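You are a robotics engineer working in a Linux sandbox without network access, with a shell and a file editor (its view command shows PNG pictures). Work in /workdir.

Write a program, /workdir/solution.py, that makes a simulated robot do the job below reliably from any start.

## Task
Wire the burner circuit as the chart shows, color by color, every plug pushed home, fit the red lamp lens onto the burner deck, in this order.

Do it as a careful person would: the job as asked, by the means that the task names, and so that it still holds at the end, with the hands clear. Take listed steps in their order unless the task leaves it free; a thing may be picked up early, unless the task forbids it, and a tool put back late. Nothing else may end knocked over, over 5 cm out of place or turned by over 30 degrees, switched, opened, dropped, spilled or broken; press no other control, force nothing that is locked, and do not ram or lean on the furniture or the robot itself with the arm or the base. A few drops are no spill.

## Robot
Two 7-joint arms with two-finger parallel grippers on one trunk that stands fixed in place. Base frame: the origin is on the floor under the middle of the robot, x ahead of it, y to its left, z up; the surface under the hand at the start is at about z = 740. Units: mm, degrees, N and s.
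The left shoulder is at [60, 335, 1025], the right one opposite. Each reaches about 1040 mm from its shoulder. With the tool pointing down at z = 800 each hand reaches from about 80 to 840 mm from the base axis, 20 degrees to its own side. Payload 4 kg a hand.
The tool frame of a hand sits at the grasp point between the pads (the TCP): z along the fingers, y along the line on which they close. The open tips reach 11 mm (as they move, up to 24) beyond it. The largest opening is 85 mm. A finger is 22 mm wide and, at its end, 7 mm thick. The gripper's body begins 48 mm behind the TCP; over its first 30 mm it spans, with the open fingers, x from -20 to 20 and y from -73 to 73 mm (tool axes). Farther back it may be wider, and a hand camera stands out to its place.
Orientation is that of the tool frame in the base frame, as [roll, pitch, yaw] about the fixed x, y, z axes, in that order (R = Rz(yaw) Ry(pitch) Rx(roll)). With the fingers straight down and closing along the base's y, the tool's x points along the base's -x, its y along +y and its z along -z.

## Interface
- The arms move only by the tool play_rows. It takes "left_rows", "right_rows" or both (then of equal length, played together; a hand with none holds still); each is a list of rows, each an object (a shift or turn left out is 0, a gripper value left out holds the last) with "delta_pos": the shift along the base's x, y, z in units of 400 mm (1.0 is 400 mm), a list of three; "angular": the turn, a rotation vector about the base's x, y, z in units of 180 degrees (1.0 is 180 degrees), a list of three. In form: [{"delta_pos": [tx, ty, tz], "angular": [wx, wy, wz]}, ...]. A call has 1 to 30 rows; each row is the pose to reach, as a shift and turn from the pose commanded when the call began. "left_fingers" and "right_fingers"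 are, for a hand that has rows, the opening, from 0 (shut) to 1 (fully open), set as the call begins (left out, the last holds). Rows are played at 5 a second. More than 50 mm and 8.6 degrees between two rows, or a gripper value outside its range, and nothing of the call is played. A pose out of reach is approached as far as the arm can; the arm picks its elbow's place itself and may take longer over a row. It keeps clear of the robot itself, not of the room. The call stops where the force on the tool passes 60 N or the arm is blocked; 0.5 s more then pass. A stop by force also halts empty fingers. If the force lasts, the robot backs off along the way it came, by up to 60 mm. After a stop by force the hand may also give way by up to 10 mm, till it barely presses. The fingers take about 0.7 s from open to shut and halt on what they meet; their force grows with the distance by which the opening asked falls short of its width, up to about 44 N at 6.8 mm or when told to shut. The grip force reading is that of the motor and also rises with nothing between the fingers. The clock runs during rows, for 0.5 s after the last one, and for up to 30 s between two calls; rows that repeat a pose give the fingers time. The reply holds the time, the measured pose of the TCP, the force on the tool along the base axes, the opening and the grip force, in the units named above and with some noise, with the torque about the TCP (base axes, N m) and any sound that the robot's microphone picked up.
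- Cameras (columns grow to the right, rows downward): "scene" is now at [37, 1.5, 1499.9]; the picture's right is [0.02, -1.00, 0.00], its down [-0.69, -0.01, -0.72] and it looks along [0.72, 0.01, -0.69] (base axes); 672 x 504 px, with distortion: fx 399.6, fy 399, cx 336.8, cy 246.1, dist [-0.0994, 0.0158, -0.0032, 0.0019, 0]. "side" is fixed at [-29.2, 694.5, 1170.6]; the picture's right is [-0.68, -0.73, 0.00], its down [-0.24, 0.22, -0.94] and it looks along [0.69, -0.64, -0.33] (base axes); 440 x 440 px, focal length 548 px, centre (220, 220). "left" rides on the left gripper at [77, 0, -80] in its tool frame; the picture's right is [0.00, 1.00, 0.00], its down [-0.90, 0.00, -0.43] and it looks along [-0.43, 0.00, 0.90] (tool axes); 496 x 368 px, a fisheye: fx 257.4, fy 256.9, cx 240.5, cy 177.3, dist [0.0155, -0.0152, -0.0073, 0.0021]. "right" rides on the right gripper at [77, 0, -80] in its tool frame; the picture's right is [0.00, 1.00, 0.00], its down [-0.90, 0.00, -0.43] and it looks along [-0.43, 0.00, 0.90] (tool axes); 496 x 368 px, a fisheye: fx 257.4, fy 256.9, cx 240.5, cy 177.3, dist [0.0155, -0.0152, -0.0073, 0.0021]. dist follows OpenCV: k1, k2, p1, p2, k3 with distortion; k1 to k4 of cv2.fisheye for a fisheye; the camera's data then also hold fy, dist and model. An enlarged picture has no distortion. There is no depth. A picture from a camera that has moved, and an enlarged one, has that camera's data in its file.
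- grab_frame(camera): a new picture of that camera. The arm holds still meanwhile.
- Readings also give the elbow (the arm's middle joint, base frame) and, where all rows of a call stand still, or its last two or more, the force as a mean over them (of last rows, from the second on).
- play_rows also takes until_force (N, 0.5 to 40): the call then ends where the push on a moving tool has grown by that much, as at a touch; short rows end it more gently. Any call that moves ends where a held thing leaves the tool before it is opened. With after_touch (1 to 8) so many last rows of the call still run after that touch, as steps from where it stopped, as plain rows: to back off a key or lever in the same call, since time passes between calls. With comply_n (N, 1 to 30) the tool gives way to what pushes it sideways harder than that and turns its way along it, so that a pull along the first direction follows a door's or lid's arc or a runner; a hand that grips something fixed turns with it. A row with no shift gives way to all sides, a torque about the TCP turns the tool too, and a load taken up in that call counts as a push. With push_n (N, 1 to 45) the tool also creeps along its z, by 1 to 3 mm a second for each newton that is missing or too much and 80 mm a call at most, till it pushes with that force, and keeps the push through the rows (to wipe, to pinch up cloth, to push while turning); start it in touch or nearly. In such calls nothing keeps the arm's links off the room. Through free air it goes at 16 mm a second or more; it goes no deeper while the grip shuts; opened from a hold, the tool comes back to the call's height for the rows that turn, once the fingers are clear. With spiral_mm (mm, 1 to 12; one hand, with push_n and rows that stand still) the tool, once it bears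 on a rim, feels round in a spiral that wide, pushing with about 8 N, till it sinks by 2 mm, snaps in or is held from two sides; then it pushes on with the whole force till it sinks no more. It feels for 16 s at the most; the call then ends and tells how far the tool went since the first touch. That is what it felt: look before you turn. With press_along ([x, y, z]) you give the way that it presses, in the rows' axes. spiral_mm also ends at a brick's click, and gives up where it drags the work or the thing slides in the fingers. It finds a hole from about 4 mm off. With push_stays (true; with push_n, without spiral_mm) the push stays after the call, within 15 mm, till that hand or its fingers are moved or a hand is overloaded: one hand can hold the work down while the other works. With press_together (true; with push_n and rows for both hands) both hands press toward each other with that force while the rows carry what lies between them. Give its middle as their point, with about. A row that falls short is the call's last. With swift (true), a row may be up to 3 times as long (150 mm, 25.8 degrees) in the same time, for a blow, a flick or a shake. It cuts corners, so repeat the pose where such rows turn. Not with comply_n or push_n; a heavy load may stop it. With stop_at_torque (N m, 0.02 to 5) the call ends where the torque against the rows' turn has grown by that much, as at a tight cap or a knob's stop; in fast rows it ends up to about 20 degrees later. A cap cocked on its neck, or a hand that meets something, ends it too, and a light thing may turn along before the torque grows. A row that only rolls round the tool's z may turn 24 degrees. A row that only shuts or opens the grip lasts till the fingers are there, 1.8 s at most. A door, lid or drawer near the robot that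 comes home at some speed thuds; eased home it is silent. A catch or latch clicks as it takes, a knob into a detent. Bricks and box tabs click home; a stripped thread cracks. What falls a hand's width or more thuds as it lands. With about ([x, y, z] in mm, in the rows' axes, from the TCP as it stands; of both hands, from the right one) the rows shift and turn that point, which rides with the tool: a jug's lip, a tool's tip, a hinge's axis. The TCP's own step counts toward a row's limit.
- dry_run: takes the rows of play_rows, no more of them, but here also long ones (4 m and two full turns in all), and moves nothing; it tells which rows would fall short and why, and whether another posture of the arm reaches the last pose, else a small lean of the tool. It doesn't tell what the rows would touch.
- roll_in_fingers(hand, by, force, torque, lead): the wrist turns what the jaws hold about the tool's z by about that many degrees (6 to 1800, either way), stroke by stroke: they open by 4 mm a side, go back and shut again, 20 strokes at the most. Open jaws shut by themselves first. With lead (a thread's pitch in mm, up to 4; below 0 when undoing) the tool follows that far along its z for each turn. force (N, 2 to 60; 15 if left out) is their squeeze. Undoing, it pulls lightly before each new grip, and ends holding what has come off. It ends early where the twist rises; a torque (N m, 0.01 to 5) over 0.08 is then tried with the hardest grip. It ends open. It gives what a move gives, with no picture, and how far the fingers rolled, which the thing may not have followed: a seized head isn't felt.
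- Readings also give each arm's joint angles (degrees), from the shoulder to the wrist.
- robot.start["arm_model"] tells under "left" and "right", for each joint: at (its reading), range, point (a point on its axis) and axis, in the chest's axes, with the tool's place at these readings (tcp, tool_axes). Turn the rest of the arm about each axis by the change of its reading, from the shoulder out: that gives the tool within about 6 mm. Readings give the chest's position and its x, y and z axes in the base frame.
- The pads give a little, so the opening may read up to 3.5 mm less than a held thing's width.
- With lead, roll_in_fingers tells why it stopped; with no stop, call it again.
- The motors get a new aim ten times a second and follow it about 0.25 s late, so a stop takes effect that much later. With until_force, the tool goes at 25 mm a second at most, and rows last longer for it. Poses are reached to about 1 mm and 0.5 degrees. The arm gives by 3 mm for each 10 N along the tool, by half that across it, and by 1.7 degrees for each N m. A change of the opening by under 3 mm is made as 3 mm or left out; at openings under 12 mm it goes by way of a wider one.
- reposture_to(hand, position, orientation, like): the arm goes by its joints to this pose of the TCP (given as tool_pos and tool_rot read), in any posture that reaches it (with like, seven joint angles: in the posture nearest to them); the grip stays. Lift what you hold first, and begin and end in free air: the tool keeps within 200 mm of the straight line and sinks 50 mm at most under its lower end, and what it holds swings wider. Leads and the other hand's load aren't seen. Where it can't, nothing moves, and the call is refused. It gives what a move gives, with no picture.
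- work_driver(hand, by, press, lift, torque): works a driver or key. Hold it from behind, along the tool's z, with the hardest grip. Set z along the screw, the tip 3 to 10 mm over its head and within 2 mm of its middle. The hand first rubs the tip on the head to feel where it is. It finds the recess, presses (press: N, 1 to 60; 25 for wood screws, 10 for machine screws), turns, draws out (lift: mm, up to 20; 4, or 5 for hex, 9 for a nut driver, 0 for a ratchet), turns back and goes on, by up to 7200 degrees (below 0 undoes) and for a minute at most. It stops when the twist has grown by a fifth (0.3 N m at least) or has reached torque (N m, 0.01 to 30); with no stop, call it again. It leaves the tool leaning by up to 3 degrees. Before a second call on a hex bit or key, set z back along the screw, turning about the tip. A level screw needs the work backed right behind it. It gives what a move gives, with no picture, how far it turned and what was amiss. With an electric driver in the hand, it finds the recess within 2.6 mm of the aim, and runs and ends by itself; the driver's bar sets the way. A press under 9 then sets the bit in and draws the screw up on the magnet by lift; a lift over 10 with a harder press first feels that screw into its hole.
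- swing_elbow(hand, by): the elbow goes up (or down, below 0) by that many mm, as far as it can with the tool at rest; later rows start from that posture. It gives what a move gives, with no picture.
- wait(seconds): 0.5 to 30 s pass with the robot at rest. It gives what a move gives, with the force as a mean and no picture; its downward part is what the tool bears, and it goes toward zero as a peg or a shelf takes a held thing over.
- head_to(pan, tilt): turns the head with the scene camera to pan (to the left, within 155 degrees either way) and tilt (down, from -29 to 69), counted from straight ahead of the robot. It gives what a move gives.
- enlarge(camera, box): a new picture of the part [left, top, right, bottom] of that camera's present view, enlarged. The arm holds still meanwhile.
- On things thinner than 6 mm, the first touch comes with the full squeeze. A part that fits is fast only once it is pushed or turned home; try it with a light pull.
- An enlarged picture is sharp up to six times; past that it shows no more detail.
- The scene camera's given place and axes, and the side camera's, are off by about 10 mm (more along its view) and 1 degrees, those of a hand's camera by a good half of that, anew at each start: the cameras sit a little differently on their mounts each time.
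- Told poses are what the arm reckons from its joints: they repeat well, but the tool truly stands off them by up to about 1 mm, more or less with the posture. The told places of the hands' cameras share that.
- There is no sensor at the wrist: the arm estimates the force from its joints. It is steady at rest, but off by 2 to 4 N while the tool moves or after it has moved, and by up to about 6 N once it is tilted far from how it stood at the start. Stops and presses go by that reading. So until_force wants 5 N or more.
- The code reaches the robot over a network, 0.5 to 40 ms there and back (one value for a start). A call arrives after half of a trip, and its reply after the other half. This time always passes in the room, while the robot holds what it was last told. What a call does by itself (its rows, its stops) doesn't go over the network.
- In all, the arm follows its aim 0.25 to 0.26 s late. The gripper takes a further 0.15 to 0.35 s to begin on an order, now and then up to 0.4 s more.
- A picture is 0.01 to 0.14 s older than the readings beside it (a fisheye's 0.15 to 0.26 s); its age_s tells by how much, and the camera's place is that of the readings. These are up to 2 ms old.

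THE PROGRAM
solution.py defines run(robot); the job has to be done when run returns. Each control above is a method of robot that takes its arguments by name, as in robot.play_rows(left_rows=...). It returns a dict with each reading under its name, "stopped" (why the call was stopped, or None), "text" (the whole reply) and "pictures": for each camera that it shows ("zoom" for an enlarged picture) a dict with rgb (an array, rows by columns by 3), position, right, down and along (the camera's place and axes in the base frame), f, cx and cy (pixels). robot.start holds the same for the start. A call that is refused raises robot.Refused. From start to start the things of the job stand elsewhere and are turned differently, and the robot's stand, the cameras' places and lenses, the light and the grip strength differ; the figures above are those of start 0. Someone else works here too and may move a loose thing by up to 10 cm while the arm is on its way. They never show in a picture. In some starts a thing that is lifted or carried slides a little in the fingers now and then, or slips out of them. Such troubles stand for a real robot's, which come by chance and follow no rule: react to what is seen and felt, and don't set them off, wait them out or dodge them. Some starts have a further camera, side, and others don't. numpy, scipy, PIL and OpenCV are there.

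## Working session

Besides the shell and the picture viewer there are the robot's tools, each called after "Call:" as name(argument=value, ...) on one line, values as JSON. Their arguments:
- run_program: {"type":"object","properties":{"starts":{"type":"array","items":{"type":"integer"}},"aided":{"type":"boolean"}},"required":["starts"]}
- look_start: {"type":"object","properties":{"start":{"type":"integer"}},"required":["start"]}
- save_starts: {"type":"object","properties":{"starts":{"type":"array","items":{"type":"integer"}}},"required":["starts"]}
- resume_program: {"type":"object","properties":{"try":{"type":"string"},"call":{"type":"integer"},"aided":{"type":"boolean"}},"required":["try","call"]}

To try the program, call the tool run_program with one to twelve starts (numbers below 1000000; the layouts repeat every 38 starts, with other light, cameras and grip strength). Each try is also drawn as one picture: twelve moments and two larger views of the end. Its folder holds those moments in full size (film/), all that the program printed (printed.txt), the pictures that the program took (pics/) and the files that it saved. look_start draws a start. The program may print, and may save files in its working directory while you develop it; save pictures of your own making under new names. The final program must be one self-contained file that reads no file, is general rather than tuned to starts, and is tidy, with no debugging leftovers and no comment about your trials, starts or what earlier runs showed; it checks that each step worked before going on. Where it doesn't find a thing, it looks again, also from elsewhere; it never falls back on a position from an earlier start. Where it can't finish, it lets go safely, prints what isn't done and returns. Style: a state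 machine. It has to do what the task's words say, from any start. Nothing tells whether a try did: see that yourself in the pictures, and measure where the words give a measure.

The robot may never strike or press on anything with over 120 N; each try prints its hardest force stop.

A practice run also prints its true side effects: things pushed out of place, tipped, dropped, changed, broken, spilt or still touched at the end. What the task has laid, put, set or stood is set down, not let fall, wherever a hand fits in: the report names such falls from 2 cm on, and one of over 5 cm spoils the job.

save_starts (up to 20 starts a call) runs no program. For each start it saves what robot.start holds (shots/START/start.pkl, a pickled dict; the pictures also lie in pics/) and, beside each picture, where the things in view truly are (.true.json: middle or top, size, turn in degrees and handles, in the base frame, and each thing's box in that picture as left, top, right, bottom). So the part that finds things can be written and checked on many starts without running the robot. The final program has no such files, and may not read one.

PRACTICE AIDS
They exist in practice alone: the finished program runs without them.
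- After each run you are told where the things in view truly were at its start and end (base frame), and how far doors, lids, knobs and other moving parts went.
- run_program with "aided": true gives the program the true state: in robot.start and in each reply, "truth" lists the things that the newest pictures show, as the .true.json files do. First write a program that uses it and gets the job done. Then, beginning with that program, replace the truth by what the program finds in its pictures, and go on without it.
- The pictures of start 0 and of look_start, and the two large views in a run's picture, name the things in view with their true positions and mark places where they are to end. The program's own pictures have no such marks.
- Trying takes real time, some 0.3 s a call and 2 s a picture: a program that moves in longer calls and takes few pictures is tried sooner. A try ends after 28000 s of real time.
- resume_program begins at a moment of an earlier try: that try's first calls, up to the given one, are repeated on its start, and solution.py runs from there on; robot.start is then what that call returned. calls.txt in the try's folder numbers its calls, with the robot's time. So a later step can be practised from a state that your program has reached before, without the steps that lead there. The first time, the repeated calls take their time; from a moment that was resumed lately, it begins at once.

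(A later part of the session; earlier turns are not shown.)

```bash
cd /workdir && ls && wc -l src/*.py && cat build.sh && cat src/a_head.py
```

```text
build.sh
dev
pics
runs
shots
solution.py
src
src_v1
src_v2
start0
view
  148 src/a_head.py
  362 src/b_vision.py
  126 src/c_deck.py
  195 src/e_robot.py
  812 src/f_job.py
 1643 total
#!/bin/bash
# build.sh [final|extra.py]
cd /workdir
if [ "$1" = final ]; then cat src/*.py > solution.py; else cat src/*.py dev/hooks.py $1 > solution.py; fi
python -c "import ast;ast.parse(open('solution.py').read())" && python -m pyflakes solution.py 2>/dev/null | head
"""Wires the burner circuit colour by colour and presses the red lens onto the lamp.

Each wire is lifted by one plug so that the other hangs pin down. The free hand takes that one,
then the hands change parts, so that both plugs end up held the right way for their sockets.
Plugs, sockets, lens and lamp are located by fitting their shapes to enlarged pictures.

Units: mm, degrees, N. Places are in the base frame unless a name says otherwise.
"""
from collections import Counter
from dataclasses import dataclass
from functools import cached_property

import cv2
import numpy as np
from scipy.ndimage import map_coordinates
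from scipy.optimize import least_squares
from scipy.spatial import ConvexHull
from scipy.spatial.transform import Rotation

# The chart: colour, socket for the left hand, socket for the right hand.
CHART = (
    ("black", "supply L1", "switch L1"),
    ("red", "supply L2", "switch L2"),
    ("orange", "switch P", "lamp P"),
    ("yellow", "switch H1", "element H1"),
    ("blue", "switch H2", "element H2"),
)
HUES = {"red": (3, 11), "orange": (27, 9), "yellow": (52, 10), "blue": (220, 18), "wood": (38, 12)}

# The deck, from the middle of its foot: x toward its back, y toward the supply, z up.
SOCKETS = {
    "supply L1": (26, 150, 38.5), "supply L2": (-20, 150, 38.5),
    "switch L1": (0, 86, 42.5), "switch L2": (-34, 86, 42.5), "switch P": (0, 58, 42.5),
    "switch H1": (0, 30, 42.5), "switch H2": (-34, 30, 42.5), "lamp P": (59, 32, 38.5),
    "element H1": (21, -28, 38.5), "element H2": (-13, -28, 38.5),
}
LAMP = (54.5, 70.1, 38.0)
LAMP_HEIGHT = 11.0
DECK_HALF = (95, 195)
TABLE_Z = 740.0
# The corners of the free table round the deck, in the deck's frame.
WORK_AREA = ((-255, -485), (300, 440))

# A plug, along its axis from the shoulder toward the pin.
PIN_LENGTH, PIN_RADIUS, TIP_RADIUS = 13.7, 1.72, 0.9
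BODY_LENGTH, BODY_RADIUS = 24.2, 5.4
TAPER_LENGTH, TAIL_RADIUS = 8.0, 3.2

# The lens: distance from its rim and radius there.
LENS_RINGS = ((0.0, 8.0), (14.0, 8.0), (17.0, 5.0))
LENS_MIDDLE = -8.0

FINGER_TIP = 24.2
FINGER_HALF = 11.0
FULL_OPENING = 85.0


# ---------------------------------------------------------------- geometry

def vec(*values):
    return np.array(values, float)


UP = vec(0, 0, 1)


def unit(v):
    return v / np.linalg.norm(v, axis=-1, keepdims=True)


def length(v):
    return float(np.linalg.norm(v))


def turn(axes, degrees):
    return Rotation.from_euler(axes, degrees, degrees=True).as_matrix()


def spin(rotation_vector):
    return Rotation.from_rotvec(rotation_vector, degrees=True).as_matrix()


def heading(azimuth):
    angle = np.radians(azimuth)
    return np.stack([np.cos(angle), np.sin(angle), np.zeros_like(angle)], -1)


def azimuth_of(v):
    return float(np.degrees(np.arctan2(v[1], v[0])) % 360)


def angle_between(a, b):
    return float(np.degrees(np.arccos(np.clip(unit(a) @ unit(b), -1, 1))))


def align(a, b):
    """The smallest rotation that takes direction a to direction b."""
    axis = np.cross(a, b)
    return np.eye(3) if length(axis) < 1e-9 else spin(unit(axis) * angle_between(a, b))


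def crosswise(direction):
    """Two unit vectors at right angles to a direction and to each other."""
    return np.linalg.svd(direction[None])[2][1:]


def attitude(azimuth, lean=0.0):
    """Tool axes with the fingers down, the camera toward azimuth and the wrist leaning that way."""
    return turn("z", azimuth - 180) @ turn("y", -lean) @ np.diag([-1.0, 1.0, -1.0])


def grid(*axes):
    return np.stack(np.meshgrid(*axes, indexing="ij"), -1).reshape(-1, len(axes)).astype(float)


def ramp(value, low, high):
    return np.clip((value - low) / (high - low), 0, 1)


@dataclass
class Frame:
    """A place and three axes (columns)."""
    origin: np.ndarray
    axes: np.ndarray

    def outer(self, local):
        return np.asarray(local, float) @ self.axes.T + self.origin

    def inner(self, point):
        return (np.asarray(point, float) - self.origin) @ self.axes


@dataclass
class Part:
    """A plug or the lens: the middle of its shoulder or rim, the way it is pushed home, how well it was seen."""
    face: np.ndarray
    axis: np.ndarray
    score: float = 0.0

    def at(self, along):
        return self.face + self.axis * along

    def into(self, frame):
        return Part(frame.inner(self.face), self.axis @ frame.axes, self.score)

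    def out_of(self, frame):
        return Part(frame.outer(self.face), frame.axes @ self.axis, self.score)
```

```bash
cd /workdir && cat src/e_robot.py
```

```text
# ---------------------------------------------------------------- the robot

class Trouble(Exception):
    """A step did not come out as it should."""


class Arm:
    """One arm: its readings, its geometry and what it holds."""

    def __init__(self, body, name):
        start = body.reply
        model = start["arm_model"][name]
        self.body, self.name = body, name
        self.side = 1 if name == "left" else -1
        self.azimuth = 180 - 40 * self.side
        self.joints_at = vec(*model["at"])
        self.pivots = np.array(model["point"]) + start["chest position"]
        self.hinges = unit(np.array(model["axis"], float))
        self.tool_at = Frame(vec(*model["tcp"]) + start["chest position"], np.array(model["tool_axes"], float).T)
        self.wrist = self.tool_at.inner(self.pivots[5])
        self.aim = self.tool
        self.held = None
        self.upright = False

    @property
    def tool(self):
        reply = self.body.reply
        return Frame(vec(*reply[self.name + "_tool_pos"]), turn("xyz", reply[self.name + "_tool_rot"]))

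    @property
    def opening(self):
        return self.body.reply[self.name + "_grip_width"]

    @property
    def force(self):
        return vec(*self.body.reply[self.name + "_ft_force"])

    def shifted(self, shift):
        return Frame(self.aim.origin + shift, self.aim.axes)

    def stretch(self, pose):
        """The distance from shoulder to wrist in a pose."""
        return length(pose.outer(self.wrist) - self.pivots[1])

    def eased(self, pose, about, limit=700):
        """The pose, leaned toward the shoulder round a point till the arm's stretch is within limit."""
        hinge = unit(np.cross(UP, self.pivots[1] - about))
        for lean in range(46):
            axes = spin(hinge * lean)
            leaned = Frame(about + axes @ (pose.origin - about), axes @ pose.axes)
            if self.stretch(leaned) <= limit:
                break
        return leaned

    def forward(self, joints):
        """The tool's frame and the joints' pivots and hinges at these joint angles."""
        axes, shift, pivots, hinges = np.eye(3), np.zeros(3), [], []
        for pivot, hinge, step in zip(self.pivots, self.hinges, spin(self.hinges * (joints - self.joints_at)[:, None])):
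            pivots.append(axes @ pivot + shift)
            hinges.append(axes @ hinge)
            shift, axes = shift + axes @ (pivot - step @ pivot), axes @ step
        return Frame(axes @ self.tool_at.origin + shift, axes @ self.tool_at.axes), np.array(pivots), np.array(hinges)

    def posture(self, pose, style):
        """Joint angles for a pose, with the elbow drawn toward the style's place."""
        elbow, joints = vec(*style[0]) * [1, self.side, 1], vec(*style[1])
        for remaining in range(80, 0, -1):
            tool, pivots, hinges = self.forward(joints)
            error = np.concatenate([(pose.origin - tool.origin) / 300,
                                    Rotation.from_matrix(pose.axes @ tool.axes.T).as_rotvec()])
            jacobian = np.vstack([np.cross(hinges, tool.origin - pivots).T / 300, hinges.T])
            inverse = jacobian.T @ np.linalg.inv(jacobian @ jacobian.T + 1e-4 * np.eye(6))
            step = inverse @ error
            if remaining > 8:
                pull = np.cross(hinges, pivots[3] - pivots) @ (elbow - pivots[3]) / 300 ** 2
                pull[3:] = 0
                step += 0.4 * (pull - inverse @ jacobian @ pull)
            joints = joints + np.degrees(step * min(1, 0.3 / max(1e-9, abs(step).max())))
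        return joints


# Postures: where the left elbow is drawn to (the right one opposite), and joint angles to search from.
ELBOW_OUT = ((250, 850, 1150), (0, 70, -70, 100, 100, 60, 90))
ELBOW_UP = ((200, 500, 1500), (0, 50, -20, 90, 0, 60, 60))


class Body:
    """The robot's controls, in terms of poses and views."""

    def __init__(self, robot):
        self.robot, self.reply = robot, robot.start
        self.left, self.right = self.arms = Arm(self, "left"), Arm(self, "right")
        self.mounts = {name: np.zeros(6) for name in ("scene", "left", "right")}
        self.pictures = dict(robot.start["pictures"])
        self.eyes = {}
        for arm in self.arms:
            told = View(arm.name, self.pictures[arm.name], None).told
            self.eyes[arm.name] = Frame(arm.tool.inner(told.origin), arm.tool.axes.T @ told.axes)

    def other(self, arm):
        return self.right if arm is self.left else self.left

    def call(self, control, **arguments):
        try:
            reply = getattr(self.robot, control)(**arguments)
        except self.robot.Refused as refusal:
            raise Trouble(f"{control} was refused: {refusal}") from refusal
        if "left_tool_pos" in reply:
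            self.reply = reply
        return reply

    def wait(self, seconds):
        self.call("wait", seconds=seconds)

    def play(self, goals, step=40.0, rest=0, opening=None, **options):
        """Moves the arms straight toward their goals, step mm a row, in one call."""
        ways = {arm: (goal.origin - arm.aim.origin,
                      Rotation.from_matrix(goal.axes @ arm.aim.axes.T).as_rotvec(degrees=True))
                for arm, goal in goals.items()}
        count = int(np.ceil(max(max(length(shift) / step, length(swing) / 8, 1) for shift, swing in ways.values())))
        count = min(count, 30 - rest)
        shares = np.minimum(np.arange(1, count + rest + 1) / count, 1)
        for arm, (shift, swing) in ways.items():
            options[arm.name + "_rows"] = [{"delta_pos": (shift * share / 400).tolist(),
                                            "angular": (swing * share / 180).tolist()} for share in shares]
            if opening is not None:
                options[arm.name + "_fingers"] = opening / FULL_OPENING
        reply = self.call("play_rows", **options)
        cut = reply["stopped"] or "push_n" in options or any("out of reach" in key for key in reply)
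        for arm, goal in goals.items():
            astray = length(goal.origin - arm.tool.origin) > 2.5 + 0.35 * length(arm.force)
            arm.aim = arm.tool if cut or astray else goal
        return reply

    def move(self, goals, **options):
        """Like play, but the goals have to be reached."""
        self.play(goals, **options)
        for arm, goal in goals.items():
            if length(arm.tool.origin - goal.origin) > 12 or abs(arm.tool.axes - goal.axes).max() > 0.15:
                raise Trouble(f"the {arm.name} arm fell short of its goal")

    def settle(self, arm, goal):
        """Takes up what little is left between the tool and its goal."""
        for _ in range(2):
            if length(arm.tool.origin - goal.origin) > 0.9:
                arm.aim = arm.tool
                self.move({arm: goal}, step=6, rest=1)

    def press(self, arm, force, **options):
        """Pushes straight down; tells whether something snapped home."""
        reply = self.play({arm: arm.aim}, rest=8, push_n=force, press_along=[0, 0, -1], **options)
        return any(sound in str(reply.get("heard")) for sound in ("snap", "click"))

    def grip(self, arm, opening):
        self.play({arm: arm.aim}, rest=3, opening=opening)

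    def travel(self, arm, goal, style=ELBOW_OUT):
        """Takes an arm through free air to a pose, in a well-placed posture if there is a way to it."""
        try:
            self.call("reposture_to", hand=arm.name, position=goal.origin.tolist(),
                      orientation=Rotation.from_matrix(goal.axes).as_euler("xyz", degrees=True).tolist(),
                      like=arm.posture(goal, style).tolist())
        except Trouble:
            self.play({arm: goal}, step=25)
        arm.aim = goal if length(goal.origin - arm.tool.origin) < 2.5 else arm.tool

    def turn_head(self, point):
        sight = point - self.pictures["scene"]["position"]
        self.call("head_to", pan=float(np.degrees(np.arctan2(sight[1], sight[0]))),
                  tilt=float(min(np.degrees(np.arctan2(-sight[2], length(sight[:2]))), 68)))
        self.pictures["scene"] = self.call("grab_frame", camera="scene")["pictures"]["scene"]

    def look(self, name, point, radius):
        """An enlarged view of what lies within radius of a point."""
        first = self.pictures[name]
        if name == "scene":
            local = View(name, first, self.mounts[name]).camera().inner(point)
            off = length(local[:2]) / local[2]
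            off *= 1 + first["dist"][0] * off ** 2
        else:
            local = self.eyes[name].inner(getattr(self, name).tool.inner(point))
            off = np.arctan2(length(local[:2]), local[2])
        size = vec(*first["rgb"].shape[1::-1])
        half = np.clip(first["f"] * radius / length(local), size[0] / 13, size[1] / 2)
        middle = vec(first["cx"], first["cy"]) + first["f"] * off * unit(local[:2] + 1e-9)
        middle = np.clip(middle, half, size - half)
        box = np.concatenate([middle - half, middle + half]).round().astype(int).tolist()
        picture = self.call("enlarge", camera=name, box=box)["pictures"]["zoom"]
        return View(name, picture, self.mounts[name], [(arm.tool, arm.opening) for arm in self.arms])

    def aiming(self, arm, point, axes, distance):
        """The pose with these axes from which the hand's camera sees a point clear of the fingers."""
        return Frame(point - axes @ (self.eyes[arm.name].origin + unit(vec(-0.3, 0, 1)) * distance), axes)
```

```bash
cd /workdir && sed -n 1,420p src/f_job.py
```

```text
# ---------------------------------------------------------------- holds

LEAN = 35
LENS_LEAN = 24
TURN_OVER = 68
HANG_HEIGHT = 1080
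HANG_DROP = 220
# Ways to hold a hanging wire, tried in turn: by how much the wrist is twisted inward and raised.
HANG_WAYS = ((0, 0), (0, 18), (25, 18), (-12, 8))
# Toward which side of the deck the wrist leans over a socket, so that the hand clears the plugs already in.
LEAN_TOWARD = {"supply L1": 145, "supply L2": 145, "switch P": 190, "switch H1": 180, "switch H2": 175}


def holding(plug, azimuth):
    """The tool pose that holds a plug just behind its shoulder, with the pin ahead of the fingers.

    Where the pin points toward the hand, the wrist leans further, to keep off the wire.
    """
    tilt = align(-UP, plug.axis)
    axes = tilt @ attitude(azimuth, np.clip(LEAN + 86 - angle_between(plug.axis, heading(azimuth)), LEAN, 43))
    corner = plug.at(-5) + tilt @ heading(azimuth) * 5
    return Frame(corner - axes @ vec(FINGER_HALF, 0, FINGER_TIP), axes)


USUAL_HOLD = Part(np.zeros(3), -UP).into(holding(Part(np.zeros(3), -UP), 180))


def lens_attitude(azimuth, lean=LENS_LEAN):
    """Tool axes with the wrist leaning toward azimuth and the camera high on the other side."""
    return attitude(azimuth + 180, -lean)


def holding_lens(lens, azimuth):
    """The tool pose that holds the standing lens by its wall, with the rim ahead of the fingers."""
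    axes = lens_attitude(azimuth)
    corner = lens.face + UP * 3 + heading(azimuth) * 7
    return Frame(corner - axes @ vec(-FINGER_HALF, 0, FINGER_TIP), axes)


def presenting(held, place, axes):
    """The tool pose, near these axes, that puts a held part's face at a place and turns it straight down."""
    axes = align(axes @ held.axis, -UP) @ axes
    return Frame(place - axes @ held.face, axes)


def fingertips(pose, half_width):
    """Points round the fingers' ends."""
    return pose.outer(grid((-FINGER_HALF, FINGER_HALF), np.linspace(-half_width, half_width, 4), (FINGER_TIP,)))


def well_held(held):
    """Whether a plug lies in the fingers so that it can be pushed home."""
    body = held.face - held.axis * np.arange(0.5, BODY_LENGTH)[:, None]
    pinched = np.sum((abs(body[:, 0]) < FINGER_HALF) & (body[:, 2] < FINGER_TIP))
    proud = (held.face - vec(FINGER_HALF, 0, FINGER_TIP)) @ held.axis
    return pinched >= 9 and proud > 1.2 and 20 < np.degrees(np.arctan2(held.axis[0], held.axis[2])) < 47


def lens_well_held(held):
    """Whether the lens lies in the fingers so that it can be pushed home."""
    proud = (held.face - vec(-FINGER_HALF, 0, FINGER_TIP)) @ held.axis
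    return 0.5 < proud < 8 and 12 < np.degrees(np.arctan2(-held.axis[0], held.axis[2])) < 38


def clutter(view, points):
    """The share of the points that lie on something other than the bare table."""
    return float(np.max([view.sample(view.paint(colour), points, 1.0) for colour in ("black", *HUES)], 0).mean())


# ---------------------------------------------------------------- the job

# Places on the table, in the deck's frame, to look at from afar and from near by.
FAR_LOOKS = ((0, 310), (0, -310), (-170, 0))
NEAR_LOOKS = ((0, 300), (0, -300), (-180, 270), (-180, -270), (-180, 0), (160, 300), (160, -300), (0, 0))
PATIENCE = 14


class Job:
    """The state machine: each state is a method that gives the next state."""

    def __init__(self, robot):
        self.body = Body(robot)
        self.deck = None
        self.calibrated = False
        self.seated = set()
        self.lens_fitted = False
        self.leads = []
        self.tried = []
        self.target = None
        self.holder = None
        self.failures = Counter()

    # -- progress and places

    @property
    def wires(self):
        """The wires that are still to be done, in their order."""
        return [wire for wire in CHART if not self.seated.issuperset(wire[1:])]

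    @property
    def half_plugged(self):
        return bool(self.wires) and not self.seated.isdisjoint(self.wires[0][1:])

    @property
    def busy(self):
        return [arm for arm in self.body.arms if arm.held is not None]

    @property
    def colour(self):
        return self.wires[0][0] if self.wires else "red"

    @property
    def thing(self):
        return f"{self.colour} plug" if self.wires else "lens"

    @property
    def outline(self):
        return plug_outline if self.wires else lens_outline

    def socket_name(self, arm):
        return self.wires[0][1 if arm.side > 0 else 2]

    def socket(self, arm):
        return self.deck.outer(SOCKETS[self.socket_name(arm)])

    def lean_over(self, arm):
        return LEAN_TOWARD.get(self.socket_name(arm), arm.azimuth) + azimuth_of(self.deck.axes[:, 0])

    def room(self, points):
        """How far the points are outside the deck's outline."""
        return np.max(abs(self.deck.inner(points)[..., :2]) - DECK_HALF, axis=-1)

    def in_reach(self, points):
        """Which points are over the table and not behind the deck, where the chart stands."""
        local = self.deck.inner(points)[..., :2]
        behind = (local[..., 0] > DECK_HALF[0] + 30) & (abs(local[..., 1]) < DECK_HALF[1] - 30)
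        return np.all((local > WORK_AREA[0]) & (local < WORK_AREA[1]), -1) & ~behind

    def bench(self, height, sideways=0.0):
        """The place in front of the deck where the hands pass the wire between them."""
        x, y, _ = self.deck.origin
        return vec(max(x - 170, 370), max(y - 140, -180) + sideways, height)

    def hanging_pose(self, arm):
        """The pose in which the wire arches away from the hand's camera and hangs over the bench."""
        twist, raised = HANG_WAYS[self.failures["catch_plug"] % len(HANG_WAYS)]
        azimuth = arm.azimuth + arm.side * twist
        axes = attitude(azimuth, (12 if arm.upright else 30) - raised)
        return Frame(self.bench(HANG_HEIGHT) + heading(azimuth) * 55 - axes[:, 2] * 22, axes)

    # -- small moves

    def rise(self, arm, height):
        if arm.aim.origin[2] < height - 10:
            high = vec(*arm.aim.origin[:2], height)
            self.body.play({arm: arm.eased(Frame(high, arm.aim.axes), high, 722)}, step=25)

    def hover(self, arm, pose, opening):
        """Brings a hand from high over the table down to a pose."""
        if angle_between(arm.aim.axes[:, 0], pose.axes[:, 0]) > 90:
            high = vec(*pose.origin[:2], max(arm.aim.origin[2], 900))
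            self.body.travel(arm, arm.eased(Frame(high, pose.axes), high), ELBOW_UP)
        self.body.play({arm: Frame(pose.origin + UP * 40, pose.axes)}, step=25, opening=opening)
        self.body.move({arm: pose}, step=5, rest=2, until_force=10)

    def park(self, arm):
        pose = Frame(vec(380, 440 * arm.side, 1020), attitude(arm.azimuth, 30))
        if length(arm.tool.origin - pose.origin) > 20:
            self.rise(arm, 960)
            self.body.travel(arm, pose)

    def stand_aside(self, arm):
        """Takes an empty hand up and out of the other's way, with its camera on the deck."""
        place = self.deck.outer((-130, 50 + 230 * arm.side, 230))
        self.rise(arm, place[2] - 10)
        self.body.play({arm: Frame(place, attitude(arm.azimuth, LEAN))})

    def let_go(self, arm, opening):
        """Opens the fingers and draws them off the wire."""
        self.body.grip(arm, opening)
        arm.held = None
        away = unit(arm.aim.axes[:, 0] * [1, 1, 0])
        self.body.play({arm: arm.shifted(away * 50 - arm.aim.axes[:, 2] * 50)}, step=15)

    def set_down(self, arm, place, trail=0.0):
        """Lowers what a hand holds onto a place, coming from trail mm to its side, and leaves it there."""
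        body, axes = self.body, arm.aim.axes
        low = vec(*place[:2], self.deck.origin[2] + 10)
        self.rise(arm, 900)
        body.play({arm: Frame(vec(low[0], low[1] + trail, arm.aim.origin[2]), axes)}, step=25)
        body.play({arm: Frame(low + UP * 70, axes)}, step=20)
        body.play({arm: Frame(low, axes)}, step=3, until_force=6)
        body.grip(arm, 34)
        arm.held = None
        body.play({arm: arm.shifted(UP * 40)}, step=8)

    def clear_place(self):
        """The barest patch of table in front of the deck."""
        middle = self.deck.outer((-175, 0, 0))
        self.body.turn_head(middle)
        view = self.body.look("scene", middle, 260)
        patch = grid(np.arange(-48, 49, 3), np.arange(-90, 91, 3), (0,))
        places = self.deck.outer(grid((-170,), np.arange(-160, 161, 20), (0,)))
        return min(places, key=lambda place: clutter(view, place + patch) + length(place - middle) / 1e5)

    def check_holds(self):
        """Raises Trouble if a part has left a hand."""
        if any(arm.opening < 5 for arm in self.busy):
            raise Trouble(f"the {self.thing} slipped out")

    def promise(self, part):
        """How well a part was seen, less something for each time that the hand went there in vain."""
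        return part.score - 0.3 * sum(length(part.face - place) < 15 for place in self.tried)

    def scan(self, find, height):
        """The places that most likely hold what find(view, middle, reach) looks for, then all the others."""
        body = self.body
        for arm in body.arms:
            self.park(arm)
        found = []
        for place in FAR_LOOKS:
            middle = self.deck.outer((*place, height))
            body.turn_head(middle)
            found += find(body.look("scene", middle, 240), middle, 330)
        likely = [vec(*part.at(-12)[:2], middle[2]) for part in sorted(found, key=self.promise, reverse=True)[:4]]
        return likely + [self.deck.outer((*place, height)) for place in NEAR_LOOKS]

    def next_lead(self):
        """The next place to look at and the arm for it; the other is parked."""
        if not self.leads:
            self.tried = []
            raise Trouble(f"the {self.thing} is not to be seen")
        place = self.leads.pop(0)
        arm = self.body.left if place[1] > self.deck.origin[1] else self.body.right
        self.park(self.body.other(arm))
        self.rise(arm, 900)
        return place, arm

    def overlooking(self, arm, place, axes, distance):
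        """A pose for a look at a place on the table that keeps the hand off the chart and the plugs."""
        x, y, z = self.deck.inner(place)
        target = self.deck.outer((min(x, 50), y, z + 70 * (self.room(place) < 0)))
        return arm.eased(self.body.aiming(arm, target, axes, distance), target, 680)

    # -- the deck

    def survey(self):
        body = self.body
        for arm in body.arms:
            self.park(arm)
        for sideways in (0, 150, -150):
            middle = vec(580, sideways, TABLE_Z)
            body.turn_head(middle)
            self.deck = find_deck(body.look("scene", middle, 380))
            if self.deck is not None:
                return self.calibrate
        raise Trouble("the burner deck is not to be seen")

    def calibrate(self):
        """Looks at the sockets from many sides to learn where the deck and the cameras really are."""
        body = self.body
        middle = self.deck.outer((5, 60, 40))
        views = [body.look("scene", middle, 130)]
        for arm in body.arms:
            for index, (swing, lean, distance) in enumerate(
                    ((0, 20, 260), (-10, 36, 200), (10, 30, 190), (45, 30, 220), (45, 8, 220))):
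                pose = body.aiming(arm, middle, attitude(arm.azimuth + swing * arm.side, lean), distance)
                pose = arm.eased(pose, middle)
                if index == 0:
                    body.travel(arm, pose)
                body.play({arm: pose}, rest=2, opening=0)
                views.append(body.look(arm.name, middle, 115))
            self.park(arm)
        for reach, slack, needed in ((35, 4.0, 1), (20, 3.0, 2), (3, 1.5, 3), (1, 1.0, 3)):
            sightings = [(view, find_sockets(view, self.deck, reach, slack)) for view in views]
            sightings = [(view, seen) for view, seen in sightings if len(seen) >= 6]
            if any(sum(view.name == arm.name for view, _ in sightings) < needed for arm in body.arms):
                raise Trouble("the sockets are not to be seen")
            self.deck, miss = adjust(sightings, self.deck, body.mounts)
        if miss > 0.6:
            raise Trouble("the views of the sockets do not agree")
        self.calibrated = True
        return self.find_wire

    # -- a wire from the table into the hands

    def loose_plugs(self, view, near, reach):
        return lying_plugs(view, self.colour, near, reach,
                           lambda places: self.in_reach(places) & (self.room(places) > 0))

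    def find_wire(self):
        self.leads = self.scan(self.loose_plugs, BODY_RADIUS)
        return self.inspect_wire

    def inspect_wire(self):
        """Takes a near look at the most promising place and picks the plug that is best to take."""
        body = self.body
        place, arm = self.next_lead()
        body.travel(arm, self.overlooking(arm, place, attitude(180 + 90 * arm.side), 250), ELBOW_UP)
        body.grip(arm, 22)
        view = body.look(arm.name, place, 130)
        plugs = self.loose_plugs(view, place, 150)[:2]
        plugs = [plug for plug in plugs if plug.score > max(0.65, plugs[0].score - 0.2) and self.promise(plug) > 0.2]
        if not plugs:
            return self.inspect_wire

        def cost(plug):
            across = np.cross(UP, plug.axis)
            prints = grid(np.arange(-24, 1, 2), (-19, -16, -13, -10, 10, 13, 16, 19))
            points = plug.face + prints[:, :1] * plug.axis + prints[:, 1:] * across - UP * 3
            stretch = arm.stretch(Frame(plug.at(-12) + UP * 20, attitude(0)))
            return 4 * clutter(view, points) + max(stretch - 690, 0) / 120 + stretch / 2000 - self.promise(plug)

        self.holder, self.target = arm, min(plugs, key=cost)
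        return self.grasp_wire

    def grasp_wire(self):
        body, arm, plug = self.body, self.holder, self.target

        def grasp(plug):
            middle = plug.at(-12)
            pose = arm.eased(Frame(middle + UP * (FINGER_TIP - 4.2), attitude(azimuth_of(plug.axis))), middle, 722)
            return Frame(pose.origin + UP * (middle[2] - 4.4 - fingertips(pose, 15)[:, 2].min()), pose.axes)

        self.tried.append(plug.face)
        pose = grasp(plug)
        self.hover(arm, Frame(pose.origin - pose.axes[:, 2] * 30, pose.axes), 22)
        view = body.look(arm.name, plug.at(-10), 45)
        plugs = [other for other in self.loose_plugs(view, plug.at(-12), 12) if other.score > 0.6]
        if not plugs:
            raise Trouble(f"the {self.thing} is not where it was seen")
        height = plug.face[2]
        plug = fit_part([view], self.colour, plug_outline, plugs[0],
                        lambda fit: vec((fit.face[2] - height) / 0.5, fit.axis[2] / 0.02))
        self.straddle(arm, grasp(plug), plug.axis * [1, 1, 0])
        body.grip(arm, 0)
        if not 9 < arm.opening < 11.8:
            body.grip(arm, 22)
            raise Trouble(f"the {self.thing} was missed")
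        arm.held, arm.upright = plug.into(arm.tool), False
        return self.lift_wire

    def straddle(self, arm, pose, ahead):
        """Brings the open fingers down to a pose round a lying plug.

        If they land on something, they come down ahead of the plug instead and shove their way back along it.
        """
        body = self.body
        for distance in (0, 20, 38):
            landing = pose.origin + ahead * distance
            if distance and self.room(fingertips(Frame(landing, pose.axes), 18)).min() < 0:
                break
            body.move({arm: Frame(landing + UP * 13, pose.axes)}, step=10)
            body.play({arm: Frame(landing, pose.axes)}, step=3, until_force=8)
            short = arm.tool.origin[2] - landing[2]
            if short < 3.5:
                if distance:
                    body.play({arm: Frame(pose.origin + UP * (short + 0.7), pose.axes)}, step=3, until_force=10)
                return
            body.play({arm: Frame(landing + UP * 13, pose.axes)}, step=5)
        raise Trouble(f"there is no room for the fingers round the {self.thing}")

    def lift_wire(self):
        body, arm = self.body, self.holder
        start = arm.aim.origin
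        body.play({arm: arm.eased(arm.shifted(UP * 50), start + UP * 50, 715)}, step=15)
        high = vec(min(start[0], 720), start[1], HANG_HEIGHT)
        body.play({arm: arm.eased(Frame(high, arm.tool.axes), high, 700)}, step=18)
        self.check_holds()
        front = vec(self.bench(0)[0], high[1], HANG_HEIGHT + 20)
        body.play({arm: Frame(front, arm.tool.axes)}, step=30)
        self.check_holds()
        body.travel(arm, self.hanging_pose(arm))
        return self.catch_plug

    def sight_hanging(self, arm, near, reach):
        """The plug that hangs from the holder, seen by both hands at once, or None."""
        views = [self.body.look(hand.name, near, reach + 25) for hand in (arm, self.holder)]
        guess = hanging_plug(views, self.colour, near, reach)
        if guess is None or guess.score < 0.55:
            return None
        plug = fit_part(views, self.colour, plug_outline, guess, lambda fit: (fit.face - guess.face) / 4,
                        (2.0, 1.4, 0.9, 0.5, 0.3))
        return plug if plug.score > 0.3 and angle_between(plug.axis, -UP) < 40 else None

    def await_hanging(self, arm, near, reach):
        """The hanging plug, once two looks in a row show it at the same place."""
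        last = None
        for attempt in range(10):
            self.check_holds()
            plug = self.sight_hanging(arm, near, reach) if last is None else self.sight_hanging(arm, last.at(-12), 30)
            if plug is not None and last is not None and length(plug.at(-12) - last.at(-12)) < 1.5 + 0.2 * attempt:
                return plug
            if plug is None and last is None and attempt >= 2:
                break
            last = plug
            self.body.wait(0.5 + 0.25 * (attempt % 3))
        raise Trouble(f"the hanging {self.thing} is not to be seen at rest")

    def catch_plug(self):
        """The free hand takes the plug that hangs from the holder."""
        body = self.body
        arm = body.other(self.holder)
        near = self.bench(HANG_HEIGHT - HANG_DROP)
        self.check_holds()
        body.move({arm: body.aiming(arm, near, attitude(arm.azimuth, LEAN), 240)}, rest=3, opening=FULL_OPENING)
        plug = self.await_hanging(arm, near, 95)
        back = unit(heading(arm.azimuth) + 0.4 * UP)
        for _ in range(3):
            pose, last = holding(plug, arm.azimuth), plug
            body.move({arm: Frame(pose.origin + back * 24, pose.axes)}, step=25, rest=2, opening=45)
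            plug = self.await_hanging(arm, plug.at(-12), 30)
            if length(plug.at(-12) - last.at(-12)) < 5:
                break
        body.move({arm: holding(plug, arm.azimuth)}, step=10, rest=1, opening=32)
        self.close_on(arm, plug)
        return self.measure_plugs if self.holder.upright else self.change_over
```

```bash
cd /workdir && sed -n 420,812p src/f_job.py
```

```text
    def close_on(self, arm, plug):
        """Shuts the fingers on a plug that points down."""
        self.body.grip(arm, 0)
        if not 8.5 < arm.opening < 12.5:
            self.let_go(arm, 28)
            raise Trouble(f"the {self.thing} was missed")
        held = plug.into(arm.tool)
        arm.held, arm.upright = Part(held.face * [1, 0, 1], unit(held.axis * [1, 0, 1])), True

    def level_hands(self, height):
        """Brings both hands, with the wire slack between them, side by side over the bench."""
        body = self.body
        high, low = sorted(body.arms, key=lambda arm: -arm.tool.origin[2])
        if high.tool.origin[2] > low.tool.origin[2] + 120:
            aside = vec(0, high.side, 0)
            body.move({high: high.shifted(aside * 40 - UP * 100), low: low.shifted(UP * 90 - aside * 60)}, step=25)
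        body.move({arm: Frame(self.bench(height, 70 * arm.side), attitude(arm.azimuth, 30)) for arm in body.arms},
                  step=25)

    def change_over(self):
        """The hand that has its plug well rises; the other, the holder so far, sinks and lets its plug hang."""
        body, old = self.body, self.holder
        new = body.other(old)
        self.level_hands(HANG_HEIGHT - 80)
        self.check_holds()
        body.move({old: Frame(self.bench(HANG_HEIGHT - 160, 60 * old.side), old.aim.axes),
                   new: self.hanging_pose(new)}, step=25, rest=1)
        self.check_holds()
        self.let_go(old, 45)
        self.holder = new
        return self.catch_plug

    def hang_wire(self):
        """Brings a wire that one hand holds back to where it hangs free."""
        body, arm = self.body, self.holder
        free = body.other(arm)
        body.play({free: free.shifted(heading(free.azimuth) * 70 + UP * 40)}, step=25)
        self.park(free)
        self.rise(arm, self.hanging_pose(arm).origin[2])
        self.check_holds()
        body.travel(arm, self.hanging_pose(arm))
        return self.lay_wire if self.failures["catch_plug"] >= len(HANG_WAYS) else self.catch_plug

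    def lay_wire(self):
        """Lays the wire down, to take it anew."""
        self.set_down(self.holder, self.clear_place(), trail=130 * self.holder.side)
        self.failures["catch_plug"] = 0
        return self.find_wire

    # -- parts between the fingers

    def fit_held(self, arm, views, known, doubt):
        """Fits the part between an arm's fingers, within about doubt mm of a known pose."""
        tool = arm.tool

        def constraints(fit):
            local = fit.into(tool)
            return np.concatenate([(local.face - known.face) / vec(doubt, 0.6, doubt),
                                   (local.axis - known.axis) / vec(doubt / 30, 0.02, doubt / 30)])

        reaches = np.geomspace(max(0.6 * doubt, 0.6), 0.3, 5)
        return fit_part(views, self.colour, self.outline, known.out_of(tool), constraints, reaches, (0.1, 0.8)).into(tool)

    def measure_held(self, arm):
        """Finds how a part lies between the fingers, with the cameras of both hands."""
        body = self.body
        part = arm.held.out_of(arm.tool)
        views = [body.look(arm.name, part.at(-9), 38), body.look(body.other(arm).name, part.face, 34)]
        arm.held = self.fit_held(arm, views, search_held(views, self.colour, self.outline, arm.held, arm.tool), 2.0)

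    def check_unmoved(self, arm, view, marks):
        """Raises Trouble if the hand's own view shows these points of its part off their places."""
        same = self.fit_held(arm, [view], arm.held, 0.2)
        if same.score < 0.65:
            now = search_held([view], self.colour, self.outline, arm.held, arm.tool)
            before, after = (arm.tool.outer([part.at(along) for along in marks]) for part in (arm.held, now))
            if abs(view.project(after) - view.project(before)).max() > 1.3 * view.scale(before[0]):
                raise Trouble(f"the {self.thing} has moved in the fingers")
        arm.held = same

    def measure_plugs(self):
        """Brings the hands side by side, so that each plug is seen by both hands' cameras."""
        body, busy = self.body, self.busy
        if len(busy) == 2 and abs(body.left.tool.origin[2] - body.right.tool.origin[2]) > 120:
            self.level_hands(HANG_HEIGHT - 100)
        if len(busy) == 2 and body.left.tool.origin[0] < self.bench(0)[0] + 40:
            middle = self.bench(900)
        else:
            middle = (self.socket(body.left) + self.socket(body.right)) / 2 + vec(-50, -30, 120)
        middle = middle + UP * 10 * (self.failures["insert_plug"] % 3)
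        goals = {arm: presenting(arm.held if arm in busy and well_held(arm.held) else USUAL_HOLD,
                                 middle + vec(0, 48 * arm.side, 0), attitude(arm.azimuth, LEAN)) for arm in body.arms}
        body.move({arm: Frame(vec(*arm.aim.origin[:2], goals[arm].origin[2]), arm.aim.axes) for arm in body.arms},
                  step=25)
        body.move(goals, step=25, rest=3)
        self.check_holds()
        for arm in busy:
            self.measure_held(arm)
        for arm in busy:
            if not well_held(arm.held):
                arm.upright = False
                raise Trouble(f"the {self.thing} lies badly in the fingers")
        return self.insert_plug

    # -- into the sockets

    def come_over(self, arm, pose):
        """Brings a hand down to a pose at its socket, while the other waits beside it or stands aside."""
        body, other = self.body, self.body.other(arm)
        if other.held is None:
            self.stand_aside(other)
        for shift in (vec(-30, 0, 90), vec(0, 0, 0)):
            goals = {arm: Frame(pose.origin + shift, pose.axes)}
            if other.held is not None:
                beside = self.socket(arm) + vec(-30, 150 * other.side, 90 + shift[2] / 4)
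                goals[other] = presenting(USUAL_HOLD, beside, attitude(other.azimuth, LEAN))
            body.move(goals, step=25, rest=2)
            self.check_holds()

    def push_home(self, arm, seat, entry):
        """Feels the held part onto its seat, which it meets at the height entry, and pushes till it snaps."""
        body = self.body

        def entered():
            return (arm.held.out_of(arm.tool).face - seat)[2] < entry - 3.5

        snapped = body.press(arm, 7)
        if not entered():
            snapped = body.press(arm, 9, spiral_mm=3)
        for force in (18, 28, 37, 45):
            if not snapped and entered():
                snapped = body.press(arm, force)
        body.press(arm, 2)
        if not snapped:
            body.play({arm: arm.shifted(UP * 30)}, step=6)
            raise Trouble(f"the {self.thing} did not go home")

    def insert_plug(self):
        body, arm = self.body, self.busy[0]
        socket, axes = self.socket(arm), attitude(self.lean_over(arm), LEAN)
        self.come_over(arm, presenting(arm.held, socket + UP * 28, axes))
        view = body.look(arm.name, socket + UP * 22, 55)
        self.check_unmoved(arm, view, (0, -BODY_LENGTH))
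        shift = socket_shift(view, self.deck, socket)
        socket = socket + (0 if shift is None else shift)
        pose = presenting(arm.held, socket + UP * (PIN_LENGTH + 2), axes)
        body.move({arm: pose}, step=6, rest=1)
        body.settle(arm, pose)
        self.push_home(arm, socket, PIN_LENGTH)
        self.seated.add(self.socket_name(arm))
        self.let_go(arm, 20)
        self.stand_aside(arm)
        return self.insert_plug if self.busy else self.check_work

    def unplug(self):
        """Pulls the wire's one seated plug out again, so that the other can be taken anew."""
        body = self.body
        arm = next(arm for arm in body.arms if self.socket_name(arm) in self.seated)
        other = body.other(arm)
        plug, azimuth = Part(self.socket(arm), -UP), self.lean_over(arm)
        pose = holding(plug, azimuth)
        self.stand_aside(arm)
        body.grip(arm, 22)
        self.come_over(arm, Frame(pose.origin + heading(azimuth) * 28 + UP * 14, pose.axes))
        body.play({arm: pose}, step=4, until_force=12)
        self.close_on(arm, plug)
        body.play({arm: arm.shifted(UP * 40)}, step=3)
        self.seated.discard(self.socket_name(arm))
        body.play({arm: arm.shifted(UP * 70)}, step=15)
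        self.check_holds()
        self.holder = arm if other.held is None else other
        return self.hang_wire if other.held is None else self.change_over

    def check_work(self):
        """Looks from three sides whether all that has been fitted is still in its place."""
        body = self.body
        middle = self.deck.outer((10, 60, 50))
        for arm in body.arms:
            self.stand_aside(arm)
        body.turn_head(middle)
        views = [body.look(name, middle, 115) for name in ("scene", "left", "right")]

        def shows(colour, foot, height):
            points = self.deck.outer(foot + grid((0,), (0,), np.arange(3, height, 2)))
            return max(view.sample(view.paint(colour), points).mean() for view in views) > 0.35

        empty = Counter(name for view in views for name in find_sockets(view, self.deck, 2.0, 0.8))
        out = {name for colour, *names in CHART for name in names
               if name in self.seated and (empty[name] >= 2 or not shows(colour, SOCKETS[name], 28))}
        if out:
            self.seated -= out
            raise Trouble(f"no plug is in {' and '.join(sorted(out))} any more")
        if self.lens_fitted and not shows("red", LAMP, 16):
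            self.lens_fitted = False
            raise Trouble("the lens is not on the lamp any more")
        self.failures.clear()
        self.tried = []
        return self.find_wire if self.wires else self.finish if self.lens_fitted else self.find_lens

    # -- the lens

    def lens_spots(self, view, near, reach):
        """The spots in a view that may be the lens, leaving out the red plugs."""
        plugs = view.project(self.deck.outer([SOCKETS[name] for name in CHART[1][1:]]) + UP * 16)
        return [spot for spot in lens_spots(view, near, reach) if self.in_reach(spot.face)
                and np.linalg.norm(plugs - view.project(spot.at(LENS_MIDDLE)), axis=1).min() > 22 * view.scale(near)]

    def find_lens(self):
        self.leads = self.scan(self.lens_spots, -LENS_MIDDLE)
        return self.inspect_lens

    def inspect_lens(self):
        """Looks at the most promising place from two sides."""
        body = self.body
        place, arm = self.next_lead()
        views, places = [], []
        for lean, distance in ((LENS_LEAN, 270), (-15, 260)):
            pose = self.overlooking(arm, place, lens_attitude(arm.azimuth, lean), distance)
            if not views:
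                body.travel(arm, pose)
            body.move({arm: pose}, rest=2, opening=30)
            spots = self.lens_spots(body.look(arm.name, place, 130), place, 60 if views else 150)
            if not spots:
                return self.inspect_lens
            place = spots[0].at(LENS_MIDDLE)
            places.append(place)
            views.append(body.look(arm.name, place, 40))
        lens = resting_lens(views, places, self.deck.origin[2])
        if lens is None:
            return self.inspect_lens
        self.holder, self.target = arm, lens
        self.tried.append(lens.face)
        return self.lift_lens if angle_between(lens.axis, -UP) < 20 else self.turn_lens

    def take_lens(self, arm, grasp):
        """Shuts the fingers on the lens, after a last look, in the pose that grasp(lens) gives."""
        body, seen = self.body, self.target
        pose = grasp(seen)
        self.hover(arm, Frame(pose.origin + UP * 35, pose.axes), 28)
        view = body.look(arm.name, seen.at(LENS_MIDDLE), 30)
        doubt = vec(0.01, 0.01, 0.01) if abs(seen.axis[2]) > 0.5 else vec(0.2, 0.2, 0.02)
        lens = fit_part([view], "red", lens_outline, seen,
                        lambda fit: np.append((fit.axis - seen.axis) / doubt, (fit.face - seen.face)[2] / 0.3))
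        if lens.score < 0.5:
            raise Trouble("the lens is not where it was seen")
        body.play({arm: grasp(lens)}, step=4, until_force=8)
        body.grip(arm, 0)
        if not 12 < arm.opening < 18:
            body.grip(arm, 28)
            raise Trouble("the lens was missed")
        held = lens.into(arm.tool)
        arm.held = Part(held.face * [1, 0, 1], unit(held.axis * [1, 0, 1]))

    def free_azimuth(self, grasp):
        """The azimuth, near to the holder's own, at which grasp(lens, azimuth) keeps the fingers off the deck."""
        def cost(azimuth):
            room = self.room(fingertips(grasp(self.target, azimuth), 22)).min()
            return np.clip(5 - room, 0, 30) + abs(azimuth - 180 + 20 * self.holder.side) / 100

        return min(range(90, 271, 10), key=cost)

    def turn_lens(self):
        """Takes a lens that has fallen over and sets it down turned by a quarter toward standing."""
        body, arm = self.body, self.holder
        lying = abs(self.target.axis[2]) < 0.5

        def grasp(lens, azimuth):
            azimuth = azimuth_of(-lens.axis) if lying else azimuth
            middle = lens.at(LENS_MIDDLE)
            return Frame(middle + heading(azimuth) * 5 + UP * (FINGER_TIP - 6.5), attitude(azimuth))

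        azimuth = self.free_azimuth(grasp)
        self.take_lens(arm, lambda lens: grasp(lens, azimuth))
        self.rise(arm, 900)
        self.check_holds()
        place = self.clear_place()
        body.travel(arm, Frame(vec(*place[:2], 900), lens_attitude(180 - 75 * arm.side, TURN_OVER)))
        self.check_holds()
        self.set_down(arm, place)
        self.rise(arm, 900)
        if self.failures["turn_lens"] >= 3:
            raise Trouble("the lens does not stand")
        self.failures["turn_lens"] += 1
        return self.find_lens

    def lift_lens(self):
        azimuth = self.free_azimuth(holding_lens)
        self.take_lens(self.holder, lambda lens: holding_lens(lens, azimuth))
        return self.fit_lens

    def fit_lens(self):
        body, arm = self.body, self.holder
        other = body.other(arm)
        lamp, axes = self.deck.outer(LAMP), lens_attitude(180 - 12 * arm.side)
        above = lamp + vec(-20, 0, 160)
        self.rise(arm, above[2] + 25)
        self.check_holds()
        self.rise(other, above[2] + 25)
        body.move({arm: presenting(arm.held, above, axes),
                   other: presenting(USUAL_HOLD, above + vec(0, 100 * other.side, 0), attitude(other.azimuth, LEAN))},
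                  step=25, rest=3)
        self.check_holds()
        self.measure_held(arm)
        self.stand_aside(other)
        if not lens_well_held(arm.held):
            self.park(other)
            self.set_down(arm, self.clear_place())
            raise Trouble("the lens lies badly in the fingers")

        def over(shift):
            return presenting(arm.held, lamp + UP * (LAMP_HEIGHT + 1.3) + shift, axes)

        # The lens comes down beside the lamp and circles close over it, so that no wire stays under its rim.
        body.move({arm: over(vec(-16, 0, 30))}, step=15)
        self.check_holds()
        body.play({arm: over(vec(-16, 0, 0))}, step=4, until_force=8)
        for azimuth in (0, 90, 180, 270, 0):
            body.play({arm: over(heading(azimuth) * 4.5)}, step=4)
        body.move({arm: over(0)}, step=4, rest=1)
        body.settle(arm, over(0))
        self.check_holds()
        self.check_unmoved(arm, body.look(arm.name, lamp + UP * 20, 30), (LENS_MIDDLE,))
        self.push_home(arm, lamp, LAMP_HEIGHT)
        self.lens_fitted = True
        body.grip(arm, 23)
        arm.held = None
        body.play({arm: arm.shifted(UP * 25)}, step=6)
        body.play({arm: arm.shifted(-arm.aim.axes[:, 2] * 130)}, step=12)
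        return self.check_work

    # -- trouble and the end

    def recover(self):
        """Sees what the hands still hold, and takes the work up from there."""
        if not self.calibrated:
            return self.survey
        slipped = [arm for arm in self.busy if arm.opening < 5]
        for arm in slipped:
            arm.held = None
        busy = self.busy
        for arm in slipped:
            if arm.opening > 1.5 and not busy and not self.half_plugged:
                self.set_down(arm, self.clear_place(), trail=130 * arm.side)
            self.let_go(arm, 30)
        if not self.wires:
            return self.check_work if self.lens_fitted else self.fit_lens if busy else self.find_lens
        flat = [arm for arm in busy if not arm.upright]
        if self.half_plugged:
            return self.measure_plugs if busy and not flat else self.unplug
        if not busy:
            return self.find_wire
        self.holder = (flat or busy)[0]
        return self.hang_wire if len(busy) == 1 else self.change_over if flat else self.measure_plugs

    def give_up(self):
        """Lays down what the hands hold."""
        busy = self.busy
        if len(busy) == 2:
            self.level_hands(900)
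            self.let_go(busy.pop(), 45)
        for arm in busy:
            self.park(self.body.other(arm))
            self.set_down(arm, self.deck.outer((-75, -30, 0)) if self.half_plugged else self.clear_place())
        return self.finish

    def finish(self):
        for arm in self.body.arms:
            self.body.grip(arm, 30)
            self.park(arm)

    def run(self):
        state, best, setbacks = self.survey, 0, 0
        while state is not None:
            try:
                state = state()
            except (Trouble, ValueError, IndexError, cv2.error) as trouble:
                print(trouble)
                self.failures[state.__name__] += 1
                setbacks = setbacks + 1 if len(self.seated) <= best else 1
                best = max(best, len(self.seated))
                if setbacks <= PATIENCE:
                    state = self.recover
                else:
                    state = self.give_up if setbacks == PATIENCE + 1 else self.finish if state != self.finish else None
        for colour, first, second in self.wires:
            print(f"not done: the {colour} wire from {first} to {second}")
        if not self.lens_fitted:
            print("not done: the red lens on the lamp")


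def run(robot):
    Job(robot).run()
```

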